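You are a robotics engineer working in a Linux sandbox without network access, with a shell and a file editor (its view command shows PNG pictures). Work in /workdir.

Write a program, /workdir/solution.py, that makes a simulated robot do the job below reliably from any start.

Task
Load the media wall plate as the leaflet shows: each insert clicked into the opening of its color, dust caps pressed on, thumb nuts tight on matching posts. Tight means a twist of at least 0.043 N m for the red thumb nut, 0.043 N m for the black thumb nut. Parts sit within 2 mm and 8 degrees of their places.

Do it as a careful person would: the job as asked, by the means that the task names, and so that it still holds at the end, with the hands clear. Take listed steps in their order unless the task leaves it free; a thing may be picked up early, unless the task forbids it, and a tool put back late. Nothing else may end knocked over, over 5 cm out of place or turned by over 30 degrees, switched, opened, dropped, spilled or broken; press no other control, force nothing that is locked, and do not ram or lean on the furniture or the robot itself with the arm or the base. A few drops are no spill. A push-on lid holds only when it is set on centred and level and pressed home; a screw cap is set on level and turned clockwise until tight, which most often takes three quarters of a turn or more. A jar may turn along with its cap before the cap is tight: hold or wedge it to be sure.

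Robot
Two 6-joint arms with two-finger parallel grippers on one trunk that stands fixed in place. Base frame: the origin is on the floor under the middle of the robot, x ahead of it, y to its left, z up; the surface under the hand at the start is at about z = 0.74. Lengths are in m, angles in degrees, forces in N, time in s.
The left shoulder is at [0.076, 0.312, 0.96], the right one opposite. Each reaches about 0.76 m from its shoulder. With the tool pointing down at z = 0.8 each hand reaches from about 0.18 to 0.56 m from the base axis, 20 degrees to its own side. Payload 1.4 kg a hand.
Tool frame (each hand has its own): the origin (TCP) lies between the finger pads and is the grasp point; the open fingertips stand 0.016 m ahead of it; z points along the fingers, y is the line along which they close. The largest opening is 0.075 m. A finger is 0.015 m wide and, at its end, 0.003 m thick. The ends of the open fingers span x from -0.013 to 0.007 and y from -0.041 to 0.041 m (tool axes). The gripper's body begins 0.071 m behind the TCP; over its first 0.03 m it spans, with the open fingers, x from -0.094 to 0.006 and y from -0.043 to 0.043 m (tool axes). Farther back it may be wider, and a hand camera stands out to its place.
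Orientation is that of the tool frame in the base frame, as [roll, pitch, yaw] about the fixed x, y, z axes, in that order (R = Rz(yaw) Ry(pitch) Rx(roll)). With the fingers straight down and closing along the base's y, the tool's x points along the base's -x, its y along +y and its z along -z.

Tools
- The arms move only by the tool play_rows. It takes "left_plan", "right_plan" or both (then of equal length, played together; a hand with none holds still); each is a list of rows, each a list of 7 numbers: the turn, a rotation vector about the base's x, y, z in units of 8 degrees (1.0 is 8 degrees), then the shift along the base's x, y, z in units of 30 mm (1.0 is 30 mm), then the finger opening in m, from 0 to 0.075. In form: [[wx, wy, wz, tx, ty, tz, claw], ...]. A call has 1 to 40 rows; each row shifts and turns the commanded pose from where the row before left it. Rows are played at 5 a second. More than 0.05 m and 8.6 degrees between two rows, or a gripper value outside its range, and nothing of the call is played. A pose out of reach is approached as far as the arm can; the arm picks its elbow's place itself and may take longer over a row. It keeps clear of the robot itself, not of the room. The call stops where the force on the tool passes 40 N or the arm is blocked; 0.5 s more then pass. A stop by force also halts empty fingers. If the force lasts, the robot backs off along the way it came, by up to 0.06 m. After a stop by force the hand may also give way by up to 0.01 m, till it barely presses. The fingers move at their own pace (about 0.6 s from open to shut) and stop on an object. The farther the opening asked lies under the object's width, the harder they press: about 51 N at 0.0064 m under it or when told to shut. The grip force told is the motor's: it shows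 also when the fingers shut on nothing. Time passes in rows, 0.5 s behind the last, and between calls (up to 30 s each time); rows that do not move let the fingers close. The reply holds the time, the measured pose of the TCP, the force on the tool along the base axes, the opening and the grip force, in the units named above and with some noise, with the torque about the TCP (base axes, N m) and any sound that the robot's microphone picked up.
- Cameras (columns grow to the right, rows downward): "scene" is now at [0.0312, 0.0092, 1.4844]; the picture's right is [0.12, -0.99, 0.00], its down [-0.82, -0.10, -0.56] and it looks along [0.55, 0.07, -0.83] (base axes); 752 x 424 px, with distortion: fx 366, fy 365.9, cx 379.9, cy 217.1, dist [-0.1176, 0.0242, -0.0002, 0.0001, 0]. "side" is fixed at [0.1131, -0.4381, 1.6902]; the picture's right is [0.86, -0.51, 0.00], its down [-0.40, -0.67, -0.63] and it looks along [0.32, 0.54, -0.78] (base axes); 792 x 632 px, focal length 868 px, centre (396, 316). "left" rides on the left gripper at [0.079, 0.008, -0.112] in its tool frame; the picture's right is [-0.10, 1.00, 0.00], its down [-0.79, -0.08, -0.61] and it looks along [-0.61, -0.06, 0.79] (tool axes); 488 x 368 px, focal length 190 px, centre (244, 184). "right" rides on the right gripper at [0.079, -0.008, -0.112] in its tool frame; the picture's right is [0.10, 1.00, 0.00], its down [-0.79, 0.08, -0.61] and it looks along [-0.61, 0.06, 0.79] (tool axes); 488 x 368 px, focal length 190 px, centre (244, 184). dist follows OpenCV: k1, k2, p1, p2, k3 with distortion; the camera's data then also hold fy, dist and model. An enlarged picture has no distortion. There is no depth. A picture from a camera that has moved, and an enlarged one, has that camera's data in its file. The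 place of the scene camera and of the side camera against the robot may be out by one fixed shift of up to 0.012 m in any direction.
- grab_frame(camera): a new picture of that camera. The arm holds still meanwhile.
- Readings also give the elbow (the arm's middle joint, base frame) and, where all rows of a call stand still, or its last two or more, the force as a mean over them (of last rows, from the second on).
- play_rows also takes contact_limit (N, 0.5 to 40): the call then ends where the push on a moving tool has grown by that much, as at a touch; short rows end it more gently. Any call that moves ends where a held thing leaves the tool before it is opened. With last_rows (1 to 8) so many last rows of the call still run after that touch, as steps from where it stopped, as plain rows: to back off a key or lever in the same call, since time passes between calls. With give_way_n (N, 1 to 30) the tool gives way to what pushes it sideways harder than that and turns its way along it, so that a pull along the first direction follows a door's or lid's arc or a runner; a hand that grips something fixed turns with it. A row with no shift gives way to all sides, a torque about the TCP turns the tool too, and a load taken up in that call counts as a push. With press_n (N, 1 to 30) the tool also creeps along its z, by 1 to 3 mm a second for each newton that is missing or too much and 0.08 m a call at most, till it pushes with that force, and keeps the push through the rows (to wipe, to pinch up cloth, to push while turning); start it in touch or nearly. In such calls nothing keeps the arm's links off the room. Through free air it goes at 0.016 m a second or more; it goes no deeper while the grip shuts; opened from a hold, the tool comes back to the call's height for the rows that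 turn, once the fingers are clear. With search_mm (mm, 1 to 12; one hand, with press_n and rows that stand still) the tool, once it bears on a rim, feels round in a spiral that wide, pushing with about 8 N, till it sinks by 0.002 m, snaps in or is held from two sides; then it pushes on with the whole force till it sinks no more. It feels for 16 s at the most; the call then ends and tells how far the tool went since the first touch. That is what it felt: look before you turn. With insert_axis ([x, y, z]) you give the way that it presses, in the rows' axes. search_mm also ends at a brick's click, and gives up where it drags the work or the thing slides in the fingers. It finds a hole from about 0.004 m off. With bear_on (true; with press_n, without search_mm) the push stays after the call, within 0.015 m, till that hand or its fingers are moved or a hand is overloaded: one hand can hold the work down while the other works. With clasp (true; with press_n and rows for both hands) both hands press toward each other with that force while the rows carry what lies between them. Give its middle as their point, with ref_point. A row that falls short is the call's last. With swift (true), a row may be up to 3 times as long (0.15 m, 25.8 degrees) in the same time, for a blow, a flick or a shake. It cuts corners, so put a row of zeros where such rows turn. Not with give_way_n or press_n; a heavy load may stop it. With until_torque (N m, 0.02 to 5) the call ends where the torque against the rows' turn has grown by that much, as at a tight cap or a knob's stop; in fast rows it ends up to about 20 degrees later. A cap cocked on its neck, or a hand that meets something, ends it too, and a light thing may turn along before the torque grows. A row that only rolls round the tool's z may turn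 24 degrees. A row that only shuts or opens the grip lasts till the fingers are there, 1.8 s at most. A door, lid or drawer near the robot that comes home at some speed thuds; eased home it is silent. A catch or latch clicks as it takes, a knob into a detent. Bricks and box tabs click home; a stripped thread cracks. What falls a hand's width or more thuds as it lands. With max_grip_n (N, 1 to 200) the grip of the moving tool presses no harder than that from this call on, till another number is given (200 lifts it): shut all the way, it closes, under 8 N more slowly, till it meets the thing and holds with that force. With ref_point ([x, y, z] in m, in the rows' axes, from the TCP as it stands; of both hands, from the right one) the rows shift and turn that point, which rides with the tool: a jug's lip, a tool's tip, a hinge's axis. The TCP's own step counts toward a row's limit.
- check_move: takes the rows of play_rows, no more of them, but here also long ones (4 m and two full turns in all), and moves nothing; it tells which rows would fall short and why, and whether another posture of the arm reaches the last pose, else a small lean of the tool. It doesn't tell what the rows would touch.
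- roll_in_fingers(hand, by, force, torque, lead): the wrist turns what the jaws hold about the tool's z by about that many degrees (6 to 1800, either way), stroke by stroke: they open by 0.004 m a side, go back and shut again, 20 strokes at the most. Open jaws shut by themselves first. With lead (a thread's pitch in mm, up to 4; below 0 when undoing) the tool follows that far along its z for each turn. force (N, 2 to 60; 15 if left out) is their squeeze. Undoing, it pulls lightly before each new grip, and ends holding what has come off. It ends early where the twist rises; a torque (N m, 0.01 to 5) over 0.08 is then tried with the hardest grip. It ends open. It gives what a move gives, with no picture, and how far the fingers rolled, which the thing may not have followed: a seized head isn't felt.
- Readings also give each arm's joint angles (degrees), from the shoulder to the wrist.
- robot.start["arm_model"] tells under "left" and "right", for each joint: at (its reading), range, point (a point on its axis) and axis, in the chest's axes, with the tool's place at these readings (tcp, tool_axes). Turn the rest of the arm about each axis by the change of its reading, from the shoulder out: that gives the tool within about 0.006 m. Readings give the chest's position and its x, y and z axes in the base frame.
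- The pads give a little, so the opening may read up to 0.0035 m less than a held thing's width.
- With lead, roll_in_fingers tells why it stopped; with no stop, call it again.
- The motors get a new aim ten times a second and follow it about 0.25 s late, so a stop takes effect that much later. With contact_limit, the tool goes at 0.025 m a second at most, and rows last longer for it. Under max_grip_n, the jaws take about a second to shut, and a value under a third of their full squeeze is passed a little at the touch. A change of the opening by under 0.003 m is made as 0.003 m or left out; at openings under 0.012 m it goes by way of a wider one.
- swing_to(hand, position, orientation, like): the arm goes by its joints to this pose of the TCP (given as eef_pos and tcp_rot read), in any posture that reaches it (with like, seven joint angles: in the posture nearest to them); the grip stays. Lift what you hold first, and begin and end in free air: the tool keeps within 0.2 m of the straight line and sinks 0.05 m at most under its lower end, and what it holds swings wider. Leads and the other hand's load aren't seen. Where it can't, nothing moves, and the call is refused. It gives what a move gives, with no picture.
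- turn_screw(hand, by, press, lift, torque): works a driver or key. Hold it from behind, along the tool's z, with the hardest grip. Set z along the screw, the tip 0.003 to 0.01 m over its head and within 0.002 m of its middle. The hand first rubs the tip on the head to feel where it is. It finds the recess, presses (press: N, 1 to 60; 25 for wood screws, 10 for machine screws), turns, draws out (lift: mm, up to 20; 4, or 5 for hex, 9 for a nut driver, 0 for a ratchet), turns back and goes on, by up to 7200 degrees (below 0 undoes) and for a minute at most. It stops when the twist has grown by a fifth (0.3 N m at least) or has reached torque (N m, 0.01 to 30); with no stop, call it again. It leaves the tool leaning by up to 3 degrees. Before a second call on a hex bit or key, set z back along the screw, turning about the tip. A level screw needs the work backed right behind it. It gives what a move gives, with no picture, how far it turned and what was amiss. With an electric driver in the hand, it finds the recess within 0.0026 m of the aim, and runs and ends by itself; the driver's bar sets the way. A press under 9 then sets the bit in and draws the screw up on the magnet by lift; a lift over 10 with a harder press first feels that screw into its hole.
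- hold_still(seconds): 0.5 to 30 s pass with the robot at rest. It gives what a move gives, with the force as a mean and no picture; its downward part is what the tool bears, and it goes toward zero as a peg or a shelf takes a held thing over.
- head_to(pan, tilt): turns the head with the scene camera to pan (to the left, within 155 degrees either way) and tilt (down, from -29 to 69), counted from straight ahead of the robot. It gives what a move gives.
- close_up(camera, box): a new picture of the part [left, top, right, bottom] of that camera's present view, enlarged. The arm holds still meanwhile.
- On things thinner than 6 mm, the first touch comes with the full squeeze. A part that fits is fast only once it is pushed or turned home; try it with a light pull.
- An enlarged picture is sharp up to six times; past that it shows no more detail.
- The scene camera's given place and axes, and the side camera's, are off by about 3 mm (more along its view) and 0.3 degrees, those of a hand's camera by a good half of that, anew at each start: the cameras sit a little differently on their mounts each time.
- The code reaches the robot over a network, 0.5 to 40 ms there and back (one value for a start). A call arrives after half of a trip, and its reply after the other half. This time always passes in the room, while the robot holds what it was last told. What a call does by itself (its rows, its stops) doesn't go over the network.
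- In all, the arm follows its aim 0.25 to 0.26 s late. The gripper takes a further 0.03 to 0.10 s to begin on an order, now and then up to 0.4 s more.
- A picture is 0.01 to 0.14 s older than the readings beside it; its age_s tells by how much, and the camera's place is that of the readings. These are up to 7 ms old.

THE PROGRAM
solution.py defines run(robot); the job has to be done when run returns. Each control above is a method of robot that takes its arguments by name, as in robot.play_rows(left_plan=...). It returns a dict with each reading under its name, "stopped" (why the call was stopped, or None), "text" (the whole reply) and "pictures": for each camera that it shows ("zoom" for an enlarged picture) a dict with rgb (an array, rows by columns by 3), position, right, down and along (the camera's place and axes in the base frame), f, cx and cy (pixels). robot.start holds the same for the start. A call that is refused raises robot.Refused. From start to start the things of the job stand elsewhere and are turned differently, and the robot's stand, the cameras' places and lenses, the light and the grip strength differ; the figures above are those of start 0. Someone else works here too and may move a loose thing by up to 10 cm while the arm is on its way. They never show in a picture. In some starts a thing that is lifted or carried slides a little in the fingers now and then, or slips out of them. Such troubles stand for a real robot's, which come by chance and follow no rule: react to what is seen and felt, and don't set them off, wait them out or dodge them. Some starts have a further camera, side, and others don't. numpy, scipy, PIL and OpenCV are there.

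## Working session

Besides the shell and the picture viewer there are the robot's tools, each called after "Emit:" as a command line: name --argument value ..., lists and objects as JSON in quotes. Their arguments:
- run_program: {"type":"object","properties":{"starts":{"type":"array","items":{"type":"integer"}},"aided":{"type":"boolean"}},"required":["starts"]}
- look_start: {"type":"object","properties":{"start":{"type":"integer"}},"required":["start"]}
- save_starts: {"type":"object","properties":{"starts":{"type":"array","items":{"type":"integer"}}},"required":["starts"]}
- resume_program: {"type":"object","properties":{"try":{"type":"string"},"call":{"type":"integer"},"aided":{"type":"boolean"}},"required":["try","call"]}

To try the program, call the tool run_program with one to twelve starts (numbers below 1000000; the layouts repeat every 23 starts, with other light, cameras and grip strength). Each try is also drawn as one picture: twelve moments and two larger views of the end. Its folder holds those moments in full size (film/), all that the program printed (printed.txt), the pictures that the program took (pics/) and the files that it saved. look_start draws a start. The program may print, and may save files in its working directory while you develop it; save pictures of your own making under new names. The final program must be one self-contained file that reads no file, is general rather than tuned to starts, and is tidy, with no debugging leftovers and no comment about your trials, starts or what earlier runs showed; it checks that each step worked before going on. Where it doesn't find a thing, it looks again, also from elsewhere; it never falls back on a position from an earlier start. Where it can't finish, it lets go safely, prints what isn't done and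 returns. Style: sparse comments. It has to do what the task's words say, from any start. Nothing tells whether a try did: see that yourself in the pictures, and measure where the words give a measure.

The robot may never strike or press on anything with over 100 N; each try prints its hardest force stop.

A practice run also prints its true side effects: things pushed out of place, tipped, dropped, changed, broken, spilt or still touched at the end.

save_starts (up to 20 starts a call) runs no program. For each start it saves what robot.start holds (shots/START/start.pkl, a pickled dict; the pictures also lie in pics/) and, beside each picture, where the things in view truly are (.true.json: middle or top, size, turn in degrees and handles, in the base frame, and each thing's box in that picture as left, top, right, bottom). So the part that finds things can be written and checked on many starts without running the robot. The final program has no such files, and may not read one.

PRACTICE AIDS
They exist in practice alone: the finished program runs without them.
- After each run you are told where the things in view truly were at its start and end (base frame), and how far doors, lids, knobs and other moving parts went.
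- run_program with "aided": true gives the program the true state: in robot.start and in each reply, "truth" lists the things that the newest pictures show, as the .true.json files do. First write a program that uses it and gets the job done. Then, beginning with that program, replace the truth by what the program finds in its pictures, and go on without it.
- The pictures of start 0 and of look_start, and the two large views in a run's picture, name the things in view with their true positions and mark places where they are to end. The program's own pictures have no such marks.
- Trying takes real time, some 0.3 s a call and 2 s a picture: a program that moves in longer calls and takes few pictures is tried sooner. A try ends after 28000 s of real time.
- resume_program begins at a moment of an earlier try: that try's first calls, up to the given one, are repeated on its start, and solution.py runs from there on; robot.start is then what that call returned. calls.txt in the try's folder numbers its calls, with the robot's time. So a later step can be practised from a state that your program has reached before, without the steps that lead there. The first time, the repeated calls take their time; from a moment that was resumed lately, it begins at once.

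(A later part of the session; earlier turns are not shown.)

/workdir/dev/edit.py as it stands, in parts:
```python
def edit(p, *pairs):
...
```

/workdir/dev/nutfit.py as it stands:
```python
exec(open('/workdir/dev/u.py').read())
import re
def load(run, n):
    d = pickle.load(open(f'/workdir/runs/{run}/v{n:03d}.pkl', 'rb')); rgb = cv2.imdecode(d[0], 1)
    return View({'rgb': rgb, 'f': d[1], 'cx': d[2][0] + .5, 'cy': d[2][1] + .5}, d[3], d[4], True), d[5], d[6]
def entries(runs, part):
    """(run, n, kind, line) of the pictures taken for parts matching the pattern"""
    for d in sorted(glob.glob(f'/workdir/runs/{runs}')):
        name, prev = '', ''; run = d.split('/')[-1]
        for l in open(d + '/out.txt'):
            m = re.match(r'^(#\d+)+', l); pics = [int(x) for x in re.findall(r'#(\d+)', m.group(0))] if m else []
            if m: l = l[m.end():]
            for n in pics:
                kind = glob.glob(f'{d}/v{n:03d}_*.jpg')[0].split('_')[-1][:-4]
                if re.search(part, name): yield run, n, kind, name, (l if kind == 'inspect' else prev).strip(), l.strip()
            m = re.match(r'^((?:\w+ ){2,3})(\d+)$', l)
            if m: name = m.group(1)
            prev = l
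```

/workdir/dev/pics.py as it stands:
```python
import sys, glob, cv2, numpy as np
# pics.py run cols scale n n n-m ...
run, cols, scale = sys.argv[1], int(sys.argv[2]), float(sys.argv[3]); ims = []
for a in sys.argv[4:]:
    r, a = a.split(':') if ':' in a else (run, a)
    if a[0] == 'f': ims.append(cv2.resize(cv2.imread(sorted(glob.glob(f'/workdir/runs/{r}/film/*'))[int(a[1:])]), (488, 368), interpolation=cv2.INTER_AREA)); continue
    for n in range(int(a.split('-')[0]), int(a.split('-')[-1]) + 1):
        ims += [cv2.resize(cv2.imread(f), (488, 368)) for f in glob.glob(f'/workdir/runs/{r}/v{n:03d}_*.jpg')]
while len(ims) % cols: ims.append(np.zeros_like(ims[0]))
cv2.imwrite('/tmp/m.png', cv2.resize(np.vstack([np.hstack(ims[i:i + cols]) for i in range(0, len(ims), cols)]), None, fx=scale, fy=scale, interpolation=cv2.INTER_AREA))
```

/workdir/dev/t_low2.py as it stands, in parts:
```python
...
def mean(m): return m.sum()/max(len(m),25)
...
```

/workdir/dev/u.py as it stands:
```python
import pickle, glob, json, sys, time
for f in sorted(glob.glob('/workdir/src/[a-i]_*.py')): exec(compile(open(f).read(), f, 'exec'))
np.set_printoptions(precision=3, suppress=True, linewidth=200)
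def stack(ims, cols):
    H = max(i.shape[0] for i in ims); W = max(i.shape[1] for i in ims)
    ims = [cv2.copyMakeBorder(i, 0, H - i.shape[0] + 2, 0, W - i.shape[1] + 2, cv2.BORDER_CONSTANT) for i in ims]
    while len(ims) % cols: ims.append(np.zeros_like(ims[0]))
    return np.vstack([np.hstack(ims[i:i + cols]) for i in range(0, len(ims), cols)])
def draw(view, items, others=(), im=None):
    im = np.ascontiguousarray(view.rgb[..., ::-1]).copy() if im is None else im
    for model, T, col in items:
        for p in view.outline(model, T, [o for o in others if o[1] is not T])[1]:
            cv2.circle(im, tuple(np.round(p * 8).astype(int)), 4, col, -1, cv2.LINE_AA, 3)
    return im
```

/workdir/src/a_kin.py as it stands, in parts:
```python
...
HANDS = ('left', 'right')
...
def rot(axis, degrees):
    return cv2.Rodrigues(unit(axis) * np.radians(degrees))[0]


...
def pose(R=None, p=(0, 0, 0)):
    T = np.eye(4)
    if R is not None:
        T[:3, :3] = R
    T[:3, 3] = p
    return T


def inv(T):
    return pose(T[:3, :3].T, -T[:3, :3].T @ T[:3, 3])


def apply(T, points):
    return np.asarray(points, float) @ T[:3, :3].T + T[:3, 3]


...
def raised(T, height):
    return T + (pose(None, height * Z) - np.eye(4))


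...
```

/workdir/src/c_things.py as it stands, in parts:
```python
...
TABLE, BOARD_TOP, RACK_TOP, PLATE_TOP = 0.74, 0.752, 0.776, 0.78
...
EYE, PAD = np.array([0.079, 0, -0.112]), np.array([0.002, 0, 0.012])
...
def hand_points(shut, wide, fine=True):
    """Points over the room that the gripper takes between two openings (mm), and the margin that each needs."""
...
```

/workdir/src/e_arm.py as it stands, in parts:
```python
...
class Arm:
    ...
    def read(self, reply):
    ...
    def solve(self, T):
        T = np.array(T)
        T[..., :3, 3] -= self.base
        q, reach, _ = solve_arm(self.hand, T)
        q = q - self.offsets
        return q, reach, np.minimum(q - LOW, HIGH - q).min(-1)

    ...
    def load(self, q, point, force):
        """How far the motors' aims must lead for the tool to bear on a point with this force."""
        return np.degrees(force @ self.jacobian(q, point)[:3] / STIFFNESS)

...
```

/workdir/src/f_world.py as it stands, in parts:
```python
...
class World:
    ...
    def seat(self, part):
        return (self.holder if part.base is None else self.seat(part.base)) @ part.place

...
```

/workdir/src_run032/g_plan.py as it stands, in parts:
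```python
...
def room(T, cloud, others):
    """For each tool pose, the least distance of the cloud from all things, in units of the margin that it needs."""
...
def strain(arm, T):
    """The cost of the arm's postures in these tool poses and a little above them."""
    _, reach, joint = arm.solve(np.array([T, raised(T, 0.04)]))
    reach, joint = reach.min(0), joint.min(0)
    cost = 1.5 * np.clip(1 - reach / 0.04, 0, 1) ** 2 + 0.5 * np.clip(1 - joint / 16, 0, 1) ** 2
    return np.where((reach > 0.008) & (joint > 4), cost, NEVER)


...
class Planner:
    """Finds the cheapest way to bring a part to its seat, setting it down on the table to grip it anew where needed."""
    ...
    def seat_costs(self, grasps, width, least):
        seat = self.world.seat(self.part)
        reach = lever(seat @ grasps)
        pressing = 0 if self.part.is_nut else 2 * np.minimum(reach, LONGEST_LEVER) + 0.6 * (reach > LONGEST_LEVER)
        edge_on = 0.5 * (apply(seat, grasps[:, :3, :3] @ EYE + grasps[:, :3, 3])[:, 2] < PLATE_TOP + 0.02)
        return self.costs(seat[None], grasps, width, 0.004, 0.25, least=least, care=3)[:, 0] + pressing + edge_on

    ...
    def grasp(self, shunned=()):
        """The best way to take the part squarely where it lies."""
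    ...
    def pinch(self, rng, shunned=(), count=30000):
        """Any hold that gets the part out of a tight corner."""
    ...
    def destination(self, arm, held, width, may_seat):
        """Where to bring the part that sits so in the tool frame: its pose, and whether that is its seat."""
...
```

```bash
cd /workdir && sed -n '455,478p' runs/033_start76/out.txt | cut -c1-160; cat dev/replay.py; python3 - <<'E'
import pickle,numpy as np
np.set_printoptions(precision=1,suppress=True,linewidth=200)
for n in list(range(213,226))+list(range(266,280)):
    d=pickle.load(open(f'/workdir/runs/033_start76/v{n:03d}.pkl','rb'))[7]
    q,tool,gap,k,held=d['arms'][0]; print(n,q,1000*tool[:3,3],round(gap*1000,1),k, [ (t['centre'],t.get('turn')) for t in d['truth'] if 'holder' in t['name']])
E
python3 dev/pics.py 033_start76 3 0.8 274-279; sed -n 1625,1660p runs/033_start76/calls.txt
```

```text
#206   stroke 38 [ 7. 26.] gap 13.8 [-0.4  0.5  0.1] [-0.1  0.7  0.5] [-0.6 -0.2 -1.9] 1613
   stroke 38 [29.] gap 14.4 [-0.3  0.1 -0.3] [1.6 0.7 0.3] 1622
   stroke 38 [27.] gap 14.4 [ 0.  -1.3 -0. ] [ 0.8  0.6 -0.5] 1630
   holder 0.48 [-0.   0.  -0.   0.   0.   0.1]
#207   nut 68 [ 0.1 -0.1 -0.  -0.   0.3  0.3] true [-0.6  0.6  0.1] tilt 0
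#208black thumb nut 1640
   register 1 0.79 [-0.5 -0.1 -0.6  0.5 -3.3  1.9]
#209#210   inspect [97, 95, 89, 80, 65] 97 True [-0.1 -0.3  3.8  1.  -1.4 -0.1] err [-1.1 -1.3  0. ] tilt 0/0
   odds 30
   grasp left -31/50/0 w 16.1 spare 5 cost 0.12 exact 
   sight 0.41 68 odds 48 [ 1.6 -1.6  0.8 -3.2 -1.  -2.8] depth -1.3
#211   sight 0.43 64 odds 48 [ 0.8 -0.3  0.7 -0.1  0.2  0.2] depth 0.2
#212   sight 0.42 62 odds 48 [ 0.7 -0.5  0.4 -0.8  3.2  1.8] depth 1.9
#213   gripped [ 0.8 -2.9  0.2 -1.4 -2.4  0.1] gap 14.6 of 16.1 [-0.6  0.2  1.2]
   sight 0.44 53 odds 48 [ 0.1  0.5 -0.1 -1.1 -0.6  0.5] depth 1.0
#214   to -98/53/0 [517.8  83.7 801.9] True
   holder 0.52 [ 0.2  0.1  0.2 -0.7  1.2  1.6]
#215   attempt 0.7 1677
   holder 0.43 [ 0.3 -0.1 -0.3 -1.1  0.1  0.4]
#216   sight 0.46 51 odds 48 [-0.3  1.2  0.4  0.   0.1 -0.6] depth -0.5
#217   align [-3.3  1.1  0. ] over 0.8 [-1.9  2.3 -0.9] [-3.1 -0.   0.2] true [-3.3 -2.2 12.1] tilt 3
   holder 0.48 [-0.1  0.   0.1  0.8 -0.4  1.1]
#218   sight 0.52 55 odds 48 [-0.2 -0.3  0.3  0.3  0.3 -1.8] depth -1.7
#219   align [-3.6  0.9  0. ] over 13.9 [-2.3  1.4 -2. ] [-1.  -0.3 -0.8] true [-1.8  1.  25.1] tilt 3
exec(open('/workdir/dev/nutfit.py').read())
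def say(*a): pass
def restore(run, n):
    """view, world, state of a debug picture"""
    view, Ts, others = load(run, n); st = pickle.load(open(f'/workdir/runs/{run}/v{n:03d}.pkl', 'rb'))[7]
    w = World(); w.holder, w.boards, w.leaflet = st['holder'], st['boards'], st['leaflet']
    for p, T, s in zip(w.parts, st['poses'], st['seated']): p.pose, p.seated = T, s
    return view, w, st, Ts, others
213 [46.3 59.4 76.7 -8.8 97.6  8.9] [ 499.4 -140.1  780.6] 26.6 None [([0.549, 0.126, 0.76], None)]
214 [ 46.2  56.   81.1 -12.3  97.7   7.7] [ 498.7 -136.2  797.5] 14.6 9 [([0.549, 0.126, 0.76], None)]
215 [ 11.5  55.7  59.6  60.6  34.9 -83.8] [518.8  92.  852.4] 14.6 9 [([0.549, 0.126, 0.76], None)]
216 [ 11.6  59.5  58.3  61.   35.5 -84.2] [515.6  93.1 825.2] 14.6 9 [([0.549, 0.126, 0.76], None)]
217 [ 11.6  59.5  58.3  61.   35.5 -84.2] [515.6  93.1 825.2] 14.6 9 [([0.549, 0.126, 0.76], None)]
218 [ 11.4  62.   50.8  68.   34.7 -86.3] [520.1  91.4 838.7] 14.6 9 [([0.549, 0.126, 0.76], None)]
219 [ 11.4  61.9  50.8  68.   34.7 -86.3] [520.2  91.4 839. ] 14.6 9 [([0.549, 0.126, 0.76], None)]
220 [ 11.4  63.9  47.7  70.5  34.4 -87.6] [521.5  90.8 836.8] 14.6 9 [([0.549, 0.126, 0.76], None)]
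221 [ 11.2  64.4  47.1  69.6  33.6 -87.4] [526.1  89.8 836.8] 14.6 9 [([0.549, 0.126, 0.76], None)]
222 [ 11.2  63.9  47.   70.5  33.6 -86.6] [523.5  90.1 841. ] 14.6 9 [([0.549, 0.126, 0.76], None)]
223 [ 11.1  63.5  47.9  69.7  33.6 -87.4] [524.4  90.7 840.2] 14.4 9 [([0.549, 0.126, 0.76], None)]
224 [ 11.1  65.   44.6  71.8  33.3 -87.7] [528.   89.9 843.1] 14.4 9 [([0.549, 0.126, 0.76], None)]
225 [ 11.1  67.6  44.1  72.3  33.2 -87.8] [522.3  90.7 823.3] 14.4 9 [([0.549, 0.126, 0.76], None)]
266 [  9.   75.7  32.1  84.8  22.2 -99.2] [523.3  85.1 831.4] 14.4 9 [([0.549, 0.126, 0.76], None)]
267 [  9.   75.8  32.   84.8  22.2 -99.2] [523.4  85.  831.2] 14.4 9 [([0.549, 0.126, 0.76], None)]
268 [  7.5  69.7  48.5  72.8  17.6 -99.2] [519.3  91.1 823.2] 14.4 9 [([0.549, 0.126, 0.76], None)]
269 [  7.5  69.7  48.4  72.8  17.6 -99.2] [519.5  91.  823.2] 14.4 9 [([0.549, 0.126, 0.76], None)]
270 [   7.5   71.2   36.9   82.9   17.6 -102.2] [530.8  89.2 860.1] 14.4 9 [([0.549, 0.126, 0.76], None)]
271 [   7.5   71.2   36.8   82.9   17.6 -102.2] [531.   89.2 860.1] 14.4 9 [([0.549, 0.126, 0.76], None)]
272 [   7.6   74.2   33.7   87.3   17.3 -105.5] [525.4  88.6 850.8] 14.4 9 [([0.549, 0.126, 0.76], None)]
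273 [   7.5   75.3   33.6   87.2   17.3 -105.9] [524.2  88.9 841.9] 14.4 9 [([0.549, 0.126, 0.76], None)]
274 [   7.5   75.3   33.9   87.1   17.4 -105.8] [523.7  89.2 840.8] 14.4 9 [([0.549, 0.126, 0.76], None)]
275 [   7.4   75.4   34.6   86.8   17.4 -106.4] [522.4  90.  837. ] 14.4 9 [([0.549, 0.126, 0.76], None)]
276 [   7.5   75.7   33.2   87.7   17.4 -105.9] [523.6  89.7 840.3] 14.4 9 [([0.549, 0.126, 0.76], None)]
277 [   7.4   77.7   34.7   87.2   16.7 -105.9] [515.9  90.1 819.7] 14.4 9 [([0.549, 0.126, 0.76], None)]
278 [   7.4   77.7   34.7   87.2   16.7 -105.9] [516.   90.  819.7] 14.4 9 [([0.549, 0.126, 0.76], None)]
279 [47.  47.7 75.5 37.4 94.5 17. ] [393.2 -58.4 813.1] 74.4 None [([0.483, 0.02, 0.76], None)]
1625 2192.5 s close_up
1626 2196.4 s play_rows
1627 2199.4 s play_rows
1628 2202.3 s play_rows
1629 2205.3 s play_rows
1630 2206.0 s play_rows
1631 2207.1 s hold_still
1632 2207.1 s close_up
1633 2209.2 s play_rows
1634 2210.1 s play_rows
1635 2211.1 s play_rows
1636 2212.0 s play_rows
1637 2212.9 s play_rows
1638 2213.9 s play_rows
1639 2214.9 s hold_still
1640 2215.0 s close_up
1641 2217.1 s hold_still
1642 2217.1 s close_up
1643 2218.4 s hold_still
1644 2220.0 s play_rows
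1645 2223.5 s play_rows
1646 2230.3 s play_rows
1647 2231.9 s play_rows
1648 2233.0 s hold_still
1649 2234.4 s play_rows
1650 2235.2 s swing_to
1651 2236.2 s play_rows
1652 2242.9 s play_rows
1653 2243.7 s swing_to
1654 2244.6 s play_rows
1655 2244.6 s close_up
1656 2245.6 s close_up
1657 2245.7 s close_up
1658 2245.8 s close_up
1659 2245.8 s close_up
1660 2245.9 s close_up
```

View /tmp/m.png

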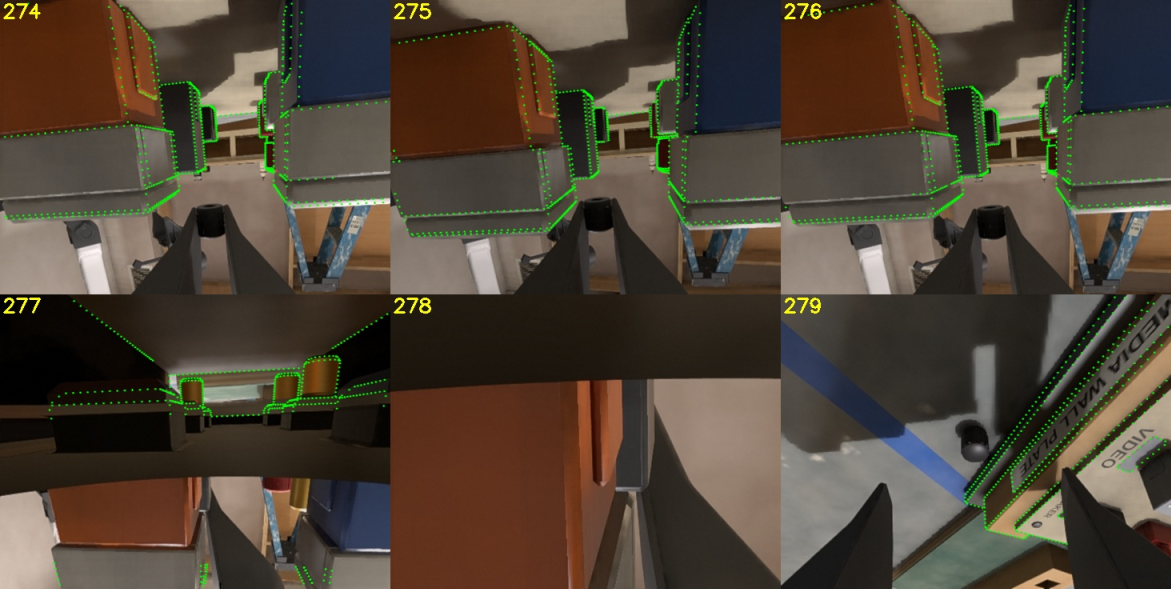

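```bash
cd /workdir && cat > dev/post.py <<'E'
exec(open('/workdir/dev/u.py').read())
import re
def desc(T):
    R = T[:3, :3]; yaw = np.degrees(np.arctan2(-R[0, 1], R[1, 1])); d = rot(Z, -yaw) @ R[:, 2]
    return '%d/%d' % (round(yaw), round(np.degrees(np.arctan2(d[0], -d[2]))))
rows=[]
for d in sorted(glob.glob(f'/workdir/runs/{sys.argv[1]}*')):
    cur=None;row=None;pic=0
    for l in open(d+'/out.txt'):
        m=re.match(r'^(#\d+)+',l)
        if m: pic=int(m.group(1)[1:]); l=l[m.end():]
        m=re.match(r'^((?:\w+ ){2,3})(\d+)$',l)
        if m: cur=m.group(1); row=None
        if re.match(r'   to (\S+) .* True',l): row=dict(d=d,part=cur,att=0,pics=[]); rows.append(row)
        if row and l.startswith('   attempt'): row['att']+=1
        if row and l.startswith('   align'): row['pics'].append(pic)
out=[]
for r in rows:
    if not r['pics']: continue
    S=[next(a for a in pickle.load(open(f"{r['d']}/v{n:03d}.pkl",'rb'))[7]['arms'] if a[3] is not None) for n in (r['pics'][0],r['pics'][-1])]
    out.append((len(r['pics']),r['att'],r['d'][-2:],r['part'],desc(S[0][1]),desc(S[1][1]),S[0][0].round().astype(int)))
out.sort(key=lambda o:-o[0])
for o in out[:int(sys.argv[2])]: print(*o)
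n=np.array([o[0]/o[1] for o in out]); q=np.array([o[-1] for o in out]); att=np.array([o[1] for o in out])
for name,v,edges in (('sway',abs(q[:,4]-90),(0,15,30,45,90)),('elbow',q[:,2],(0,45,55,65,80,180))):
    print(name,*['%d-%d: n%d al %.1f att %.2f |'%(a,b,((v>=a)&(v<b)).sum(),n[(v>=a)&(v<b)].mean(),att[(v>=a)&(v<b)].mean()) for a,b in zip(edges,edges[1:]) if ((v>=a)&(v<b)).any()])
E
python3 dev/post.py '03[23]' 26
```

```text
44 7 61 black thumb nut  -31/47 -32/43 [ 41  51  70  40 132  68]
38 6 53 red speaker post  -8/62 -8/60 [ 48  59  69   2 137  36]
35 5 76 black thumb nut  -99/53 -103/72 [ 12  59  58  61  36 -84]
23 6 58 red speaker post  2/59 1/58 [ 36  45  97 -22 118  25]
21 3 50 black thumb nut  -48/50 -45/50 [ 33  52  71  44 138  70]
17 4 59 black speaker post  80/60 80/63 [ 20  46  94  -3  42 -41]
16 3 47 black thumb nut  -35/50 -36/52 [ 41  54  67  42 137  65]
14 3 53 black speaker post  -9/61 -11/61 [ 53  55  75   5 140  43]
11 3 60 dust cap  3/57 4/57 [ 42  53  78   1 127  29]
10 3 46 black speaker post  10/60 9/60 [ 41  46  95  -8 129  29]
10 3 60 dust cap  -87/40 -88/39 [ 29  59  55  41  57 -51]
9 1 51 red speaker post  -85/-40 -86/-38 [ 9 69 51 51 48 96]
9 2 57 white coax coupler  -92/-40 -93/-41 [ 11  73  41  57  55 106]
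9 2 69 red speaker post  8/61 8/61 [ 37  50  87  -8 126  23]
8 3 46 red speaker post  10/61 10/61 [ 37  51  86  -7 128  26]
8 3 48 red speaker post  -7/60 -7/59 [ 39  48  94 -18 117  19]
8 3 55 black thumb nut  8/46 8/47 [ 45  55  67  15 114  28]
8 3 56 white coax coupler  -4/59 -5/62 [ 41  53  80  -5 127  26]
8 3 65 black speaker post  -8/61 -8/61 [ 46  48  90  -5 133  36]
7 2 50 dust cap  -3/49 -3/48 [ 37  56  68  11 114  28]
7 1 51 white coax coupler  -86/-40 -86/-40 [ 15  67  53  45  49 103]
7 1 51 black thumb nut  -10/48 -10/48 [ 36  35 103  -2 120  33]
7 3 55 blue data jack  9/19 7/19 [14 52 67 42 97 17]
7 1 56 black thumb nut  -19/49 -18/49 [ 41  47  81  20 128  48]
7 2 58 black speaker post  2/59 2/59 [ 40  40 107 -25 121  28]
7 1 58 red thumb nut  -88/-40 -88/-41 [ 14  72  42  52  49 111]
sway 0-15: n71 al 2.8 att 1.06 | 15-30: n80 al 2.7 att 1.18 | 30-45: n71 al 3.8 att 1.38 | 45-90: n22 al 3.6 att 2.00 |
elbow 0-45: n3 al 6.2 att 1.33 | 45-55: n10 al 5.1 att 1.00 | 55-65: n37 al 2.6 att 1.27 | 65-80: n127 al 2.8 att 1.23 | 80-180: n67 al 3.6 att 1.40 |
```

```bash
cd /workdir && cp -r src src_run033 && cat dev/t_plan.py | head -40; sed -n '/^black thumb nut 1577/,$p' runs/033_start61/out.txt | grep -v 'stir\|holder \|   sight' | cut -c1-150 | awk 'NR<=14 || NR>=58' | head -70
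```

```text
exec(open('/workdir/dev/u.py').read())
class Stub(Arm):
    def __init__(s, h): s.hand, s.offsets, s.base = h, np.zeros(6), np.zeros(3)
arms = [Stub(h) for h in HANDS]
def desc(T):
    R = T[:3, :3]; yaw = np.degrees(np.arctan2(-R[0, 1], R[1, 1])); d = rot(Z, -yaw) @ R[:, 2]
    return '%d/%d' % (round(yaw), round(np.degrees(np.arctan2(d[0], -d[2]))))
seen = set()
for f in sorted(glob.glob(f'runs/{sys.argv[1]}/found.pkl'), key=lambda f: int(f.split('start')[1].split('/')[0])):
    n = int(f.split('start')[1].split('/')[0])
    if n % 23 in seen: continue
    seen.add(n % 23)
    w = World(); w.holder, w.boards, w.leaflet, poses, shift = pickle.load(open(f, 'rb'))
    for p, T in zip(w.parts, poses): p.pose = T if T is None else w.settled(p, T)
    t0 = time.time(); out = []; rng = np.random.default_rng(0)
    for p in w.parts:
        if p.pose is None: out.append(p.name + ' none'); continue
        pl = Planner(w, arms, p); steps = []; total = None
        for k in range(5):
            g = pl.grasp()
            g = g or pl.pinch(rng)
            if g is None: steps.append('NOGRASP'); break
            c, arm, G, width, spare, exact = g; total = total or c
            d = pl.destination(arm, inv(G), width, exact)
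            if d is None: steps.append('NODEST'); break
            steps.append('%s%s%s %s>%s' % (arm.hand[0].upper(), 'xyz'[np.abs(G[:3, 1]).argmax()], {0.005: '', 0.003: '!'}[spare] if exact else 'PINCH(w%.0f a%.0f r%.1f)' % (width * 1000, *pl.pinched), desc(p.pose @ G), desc(d[0] @ G)) + ('' if d[1] else '@%.2f,%.1f' % tuple(p.middle(d[0])[:2])))
            if d[1]: break
            i = np.argmin([np.abs((S @ s)[:3] - d[0][:3]).sum() for S in pl.stages for s in p.spins]) // len(p.spins); p.pose = pl.stages[i]
        if len(sys.argv) > 2 or len(steps) > 2 or 'NO' in steps[-1] or total > 3 or 'PINCH' in steps[0]: out.append('%s%s %.1f: %s' % (p.paint[:3], p.kind.split()[1][:2], total or -1, ' | '.join(steps)))
        p.pose, p.seated = w.seat(p), True
    print(n, '%.0fs' % (time.time() - t0), '\n   '.join(out), flush=True)
```

```bash
cd /workdir && sed -n '/black thumb nut 1577/,$p' runs/033_start61/out.txt | grep -v 'stir\|holder \|   sight' | cut -c1-150 | awk 'NR<=16 || NR>=62' | head -64
```

```text
#214black thumb nut 1577
   register 1 0.76 [-0.3 -0.  -0.1 -2.4 -1.9 -1.3]
#215#216   inspect [88, 77, 76, 62, 61] 88 True [-179.7    2.3   -0.3   -0.4   -0.1   15.1] err [-1.6  0.4 -0.4] tilt 180/0
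   odds -26
   grasp right 59/50/0 w 16.1 spare 5 cost 0.12 exact 
#219   gripped [ 2.2  2.4 -0.8 -1.4 -1.7  1.2] gap 14.3 of 16.1 [-1.2 -0.1  0.9]
#220   to -30/47/1 [525.5 -19.1 801.9] True
#221   attempt 0.7 1614
#223   align [-5.9 -5.3  0. ] over 8.5 [-2.2 -1.7 -0.7] [-1.8 -2.2  0. ] true [ 3.  -3.9 20.1] tilt 3
#225   align [-6.9 -5.5  0. ] over 3.7 [-2.5 -1.8 -0.7] [-0.9 -1.  -0.7] true [ 4.  -5.9 15.1] tilt 3
#226   align [-5.8 -4.6  0. ] over 4.9 [-2.6 -2.  -0.5] [-0.2 -0.3 -0.6] true [ 3.  -4.9 16.1] tilt 3
#227   align [-1.6 -1.9  0. ] over 1.3 [-3.  -2.7 -0.3] [-0.6 -0.6 -1.4] true [ 1.  -0.9 13.1] tilt 4
#228   align [-2.3 -1.8  0. ] over 3.7 [-2.7 -1.8 -2.3] [-0.6 -0.7 -1.1] true [ 1.  -1.9 15.1] tilt 3
#229   align [-1.7 -1.7  0. ] over 0.8 [-3.1 -2.1 -2.8] [-2.3 -2.8  0.1] true [ 1.  -1.9 12.1] tilt 4
#230   align [-2.8 -1.9  0. ] over 4.9 [-3.5 -2.4 -1.2] [-0.9 -1.4 -0.7] true [ 0.  -1.9 17.1] tilt 5
#232   over seat [-4.  -2.9 -1.2  1.3 -1.2 12.4] [-2.3 -2.9  2.1] true [ 1.  -1.9 12.1] tilt 5
#292   align [-0.1  0.6  0. ] over 15.6 [-1.3 -2.4 -1.7] [-0.1 -0.5 -0.3] true [-4.   4.1 27.1] tilt 3
#293   align [-1.5 -1.1  0. ] over 2.7 [-1.8 -3.4 -0.8] [-0.8 -0.9 -0.7] true [ 1.  -0.9 15.1] tilt 5
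#294   align [-0.7  0.9  0. ] over 8.6 [-1.7 -2.7 -1.3] [-1.  -0.9 -0.8] true [-3.   1.1 21.1] tilt 5
#295   align [-2.1 -1.   0. ] over 4.1 [-1.8 -3.  -2. ] [ 0.1 -0.1 -1.3] true [ 0.  -0.9 16.1] tilt 5
#297   over seat [-2.9 -4.1 -2.   1.1 -0.2 11.5] [-1.7 -1.9  0.2] true [ 0.  -0.9 11.1] tilt 5
#299   over seat [-3.9 -4.  -2.4  0.2  0.9 10.2] [-2.2 -2.  -0.3] true [-1.   1.1 10.1] tilt 6
   attempt 3.8 2135
#301   align [-2.6 -1.7  0. ] over 2.5 [-3.1 -2.2 -1.9] [-0.8 -0.7 -0.7] true [-1.  -4.9 14.1] tilt 4
#303   align [ 0.4 -0.1  0. ] over 1.6 [-3.  -2.8 -1.6] [-2.1 -2.2 -0.1] true [-3.  -1.9 13.1] tilt 4
#305   over seat [-3.6 -2.8 -1.6 -2.1 -1.5 12.3] [-1.7 -2.1  2.3] true [-3.  -1.9 12.1] tilt 5
#307   over seat [-3.6 -2.4 -1.6 -5.8  2.3 18.9] [-2.5 -2.5 -0.1] true [-6.   2.1 19.1] tilt 5
   TROUBLE it did not go in 
   put [ 0.4  0.1  0.   2.5  0.1 -1.8] [-4.  -2.9  5.5]
black thumb nut 2199
   register 0 0.55 [-0.1  0.2 -0.4  0.5 -1.3  2.9]
#308   register 1 0.78 [-0.   0.   0.7 -1.9 -2.5  0.1]
#309#310   inspect [101, 100, 98, 69, 60] 101 True [ 0.2 -5.1 -1.  -0.9  1.2 -0.1] err [-0.  -1.2 -0.5] tilt 95/90
   odds -28
   grasp right -31/40/0 w 16.1 spare 5 cost 0.17 exact 
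#313   gripped [-0.2  1.6  0.5 -0.   0.1  0.2] gap 14.3 of 16.1 [-1.  -0.6  4. ]
#314   to 150/-53/0 [525.2 -19.1 801.9] True
#315   attempt 0.7 2265
#317   align [ 0.6 -1.1  0. ] over 2.9 [ 1. -1.  0.] [-0.5 -0.6  0.6] true [ 0.1  0.2 17.1] tilt 4
#319   align [-0.3  0.4  0. ] over -1.7 [ 0.2 -3.1 -0.1] [ 0.8  0.7 -1.2] true [ 0.1 -1.8 14.1] tilt 2
#320   align [-0.3  0.1  0. ] over 4.8 [ 0.3 -2.9  0.4] [ 0.7  1.6 -1.1] true [-0.9  0.2 20.1] tilt 2
#322   over seat [ 1.3 -2.8  0.4  0.1  1.3  6.9] [-0.2 -0.8  1.5] true [ 1.1 -1.8 11.1] tilt 2
black thumb nut 2300
   strokes right 80/25/0 -20/25/0 [ 0.4  1.6  0.7  1.2  1.   1.  -0.5 -1.7 -1.2 -1.  -1.2 -0.8]
#326   nut -52 [ 0.1  0.   0.   0.1 -0.1 -1.1] true [ 13.   24.2 -13.9] tilt 180
#327   TROUBLE it is not on its post 
black thumb nut 2338
   register 0 0.61 [ 0.2  0.3  0.4 -1.5  1.8 -0.4]
#328#329   inspect [54, 41, 17, 15, -4] 54 True [-0.4  0.1  0.5  0.7 -0.8  0.7] err [ 0.3  0.7 -0.6] tilt 180/180
   odds 44
   grasp right 60/60/0 w 16.1 spare 3 cost 2.18 exact 
#332   gripped [ 2.2  1.1 -0.5  0.6 -1.4 -1.1] gap 14.5 of 16.1 [-0.1 -0.7  1.9]
#333   to 119/-30/0 [390.   0. 748.] False
   put [-0.5  0.5 -0.1  4.   2.  -0.7] [-2.7 -0.5  4.2]
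black thumb nut 2398
#334   inspect [81, 78, 73, 71, 64] 81 True [  2.1   2.3 120.5   1.9  -3.8  -1. ] err [-2.1  1.2 -0.7] tilt 90/90
   odds 62
   grasp right 122/40/0 w 16.1 spare 5 cost 0.17 exact 
#337   gripped [-0.1  0.4 -0.1 -0.5 -0.5 -0.4] gap 14.1 of 16.1 [0.4 0.2 1.1]
#338   to 150/-52/0 [525.2 -19.1 801.9] True
#339   attempt 0.7 2435
#341   align [ 0.4 -0.5  0. ] over 4.4 [-0.  -1.4  0. ] [-0.5 -0.7  0.7] true [-0.9  0.2 19.1] tilt 4
#343   align [0.3 0.  0. ] over 2.0 [-0.5 -2.7 -0.2] [-0.5 -0.8  0.8] true [-0.9  0.2 18.1] tilt 4
#345   over seat [ 0.  -2.6 -0.2 -0.3  0.9  7. ] [-0.5 -0.8  0.8] true [ 1.1 -1.8 12.1] tilt 3
```

```bash
cd /workdir && python3 - <<'E'
exec(open('dev/edit.py').read())
edit('src/g_plan.py',
 (("    _, reach, joint = arm.solve(np.array([T, raised(T, 0.04)]))","    return np.where((reach > 0.008)"),
 """    q, reach, joint = arm.solve(np.array([T, raised(T, 0.04)]))
    reach, joint = reach.min(0), joint.min(0)
    cost = 1.5 * np.clip(1 - reach / 0.04, 0, 1) ** 2 + 0.5 * np.clip(1 - joint / 16, 0, 1) ** 2 + 0.15 * ((q[0, ..., 4] - 90) / 45) ** 2
"""),
 ("        edge_on = 0.5 * (apply(seat, grasps[:, :3, :3] @ EYE + grasps[:, :3, 3])[:, 2] < PLATE_TOP + 0.02)\n",
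  "        edge_on = np.interp(apply(seat, grasps[:, :3, :3] @ EYE + grasps[:, :3, 3])[:, 2] - PLATE_TOP, (0.02, 0.08), (0.5, 0))\n"))
E
cat > dev/t_plan.py <<'E'
import pickle, glob, sys, time, re
SRC=sys.argv[1]
for f in sorted(glob.glob(f'/workdir/{SRC}/[a-i]_*.py')): exec(compile(open(f).read(), f, 'exec'))
class Stub(Arm):
    def __init__(s, h): s.hand, s.offsets, s.base = h, np.zeros(6), np.zeros(3)
arms = [Stub(h) for h in HANDS]
def desc(T):
    R = T[:3, :3]; yaw = np.degrees(np.arctan2(-R[0, 1], R[1, 1])); d = rot(Z, -yaw) @ R[:, 2]
    return '%d/%d' % (round(yaw), round(np.degrees(np.arctan2(d[0], -d[2]))))
PL={'blue': (-46, 21), 'white': (0, 21), 'red': (46, 21), 'orange': (-46, -21), 'grey': (0, -21), 'black': (46, -21)}
res=[]
for n in range(46,66):
    st=pickle.load(open(glob.glob(f'/workdir/runs/03[23]_start{n}/v001.pkl')[0],'rb'))[7]
    w = World(); w.holder, w.boards, w.leaflet = st['holder'], st['boards'], st['leaflet']
    for p, T in zip(w.parts, st['poses']):
        p.pose = T
        if p.is_insert: p.place=pose(None,np.r_[PL[p.paint],0]/1000)
    rng = np.random.default_rng(0)
    for p in w.parts:
        if p.pose is not None:
            pl = Planner(w, arms, p); steps = []
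            for k in range(5):
                g = pl.grasp() or pl.pinch(rng)
                if g is None: steps.append('NOGRASP'); break
                c, arm, G, width, spare, exact = g
                d = pl.destination(arm, inv(G), width, exact)
                steps.append('%s%s%s %s>%s' % (arm.hand[0].upper(), 'xyz'[np.abs(G[:3, 1]).argmax()], '' if exact else 'P', desc(p.pose @ G), desc(d[0] @ G)))
                if d[1]: break
                i = np.argmin([np.abs((S @ s)[:3] - d[0][:3]).sum() for S in pl.stages for s in p.spins]) // len(p.spins); p.pose = pl.stages[i]
            T=d[0]@G; q=arm.solve(T)[0]
            res.append((n,p.name,steps,q,int(desc(T).split('/')[1]),room(T[None],hand_points(round(1000*width),round(1000*width)+8),pl.others)[0]))
        p.pose, p.seated = w.seat(p), True
pickle.dump(res,open(f'/tmp/plan_{SRC}.pkl','wb'))
E
cat > dev/t_plan_sum.py <<'E'
import pickle,sys,numpy as np
for src in sys.argv[1:]:
    R=pickle.load(open(f'/tmp/plan_{src}.pkl','rb')); print(src,len(R))
    for k in ('jack','video','coax','post','cap','nut'):
        r=[x for x in R if k in x[1]]; q=np.array([x[3] for x in r]); t=np.array([x[4] for x in r])
        print('  %-6s steps %.2f max %d | sway mean %.0f >45: %d | elbow<50: %d <58: %d| tilt>45: %d  <0: %d | room min %.1f'%(k,np.mean([len(x[2]) for x in r]),max(len(x[2]) for x in r),np.abs(q[:,4]-90).mean(),(np.abs(q[:,4]-90)>45).sum(),(q[:,2]<50).sum(),(q[:,2]<58).sum(),(t>45).sum(),(t<0).sum(),min(x[5] for x in r)))
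E
(OMP_NUM_THREADS=1 python3 dev/t_plan.py src_run033 & OMP_NUM_THREADS=1 python3 dev/t_plan.py src; wait); python3 dev/t_plan_sum.py src_run033 src
```

```text
src_run033 199
  jack   steps 1.00 max 1 | sway mean 14 >45: 0 | elbow<50: 0 <58: 0| tilt>45: 2  <0: 0 | room min 3.2
  video  steps 1.00 max 1 | sway mean 17 >45: 0 | elbow<50: 0 <58: 3| tilt>45: 0  <0: 0 | room min 3.2
  coax   steps 2.05 max 3 | sway mean 30 >45: 0 | elbow<50: 0 <58: 1| tilt>45: 20  <0: 0 | room min 3.2
  post   steps 1.88 max 3 | sway mean 32 >45: 3 | elbow<50: 0 <58: 0| tilt>45: 31  <0: 3 | room min 1.5
  cap    steps 1.35 max 2 | sway mean 22 >45: 2 | elbow<50: 0 <58: 2| tilt>45: 7  <0: 7 | room min 1.3
  nut    steps 1.28 max 2 | sway mean 34 >45: 8 | elbow<50: 0 <58: 0| tilt>45: 27  <0: 2 | room min 1.8
src 199
  jack   steps 1.00 max 1 | sway mean 13 >45: 0 | elbow<50: 0 <58: 1| tilt>45: 2  <0: 0 | room min 3.2
  video  steps 1.00 max 1 | sway mean 17 >45: 0 | elbow<50: 0 <58: 3| tilt>45: 0  <0: 0 | room min 3.2
  coax   steps 2.05 max 3 | sway mean 28 >45: 0 | elbow<50: 0 <58: 2| tilt>45: 19  <0: 0 | room min 3.2
  post   steps 1.88 max 3 | sway mean 28 >45: 2 | elbow<50: 0 <58: 0| tilt>45: 31  <0: 3 | room min 1.5
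  cap    steps 1.43 max 3 | sway mean 19 >45: 1 | elbow<50: 0 <58: 1| tilt>45: 6  <0: 5 | room min 1.3
  nut    steps 1.28 max 2 | sway mean 4 >45: 0 | elbow<50: 0 <58: 0| tilt>45: 8  <0: 1 | room min 2.0
```

```bash
cd /workdir && wc -l src/*.py && cat mk.sh
```

```text
   112 src/a_kin.py
   175 src/b_shapes.py
   107 src/c_things.py
   299 src/d_vision.py
   228 src/e_arm.py
   279 src/f_world.py
   163 src/g_plan.py
   607 src/h_job.py
  1970 total
#!/bin/bash
# ./mk.sh final | ./mk.sh [python lines to append]
cd /workdir
if [ "$1" = final ]; then cat src/[a-i]_*.py | grep -v '#dbg' > solution.py; else cat src/[a-i]_*.py dev/dbg.py > solution.py; echo "$@" >> solution.py; fi
python3 -m py_compile solution.py && echo built
```

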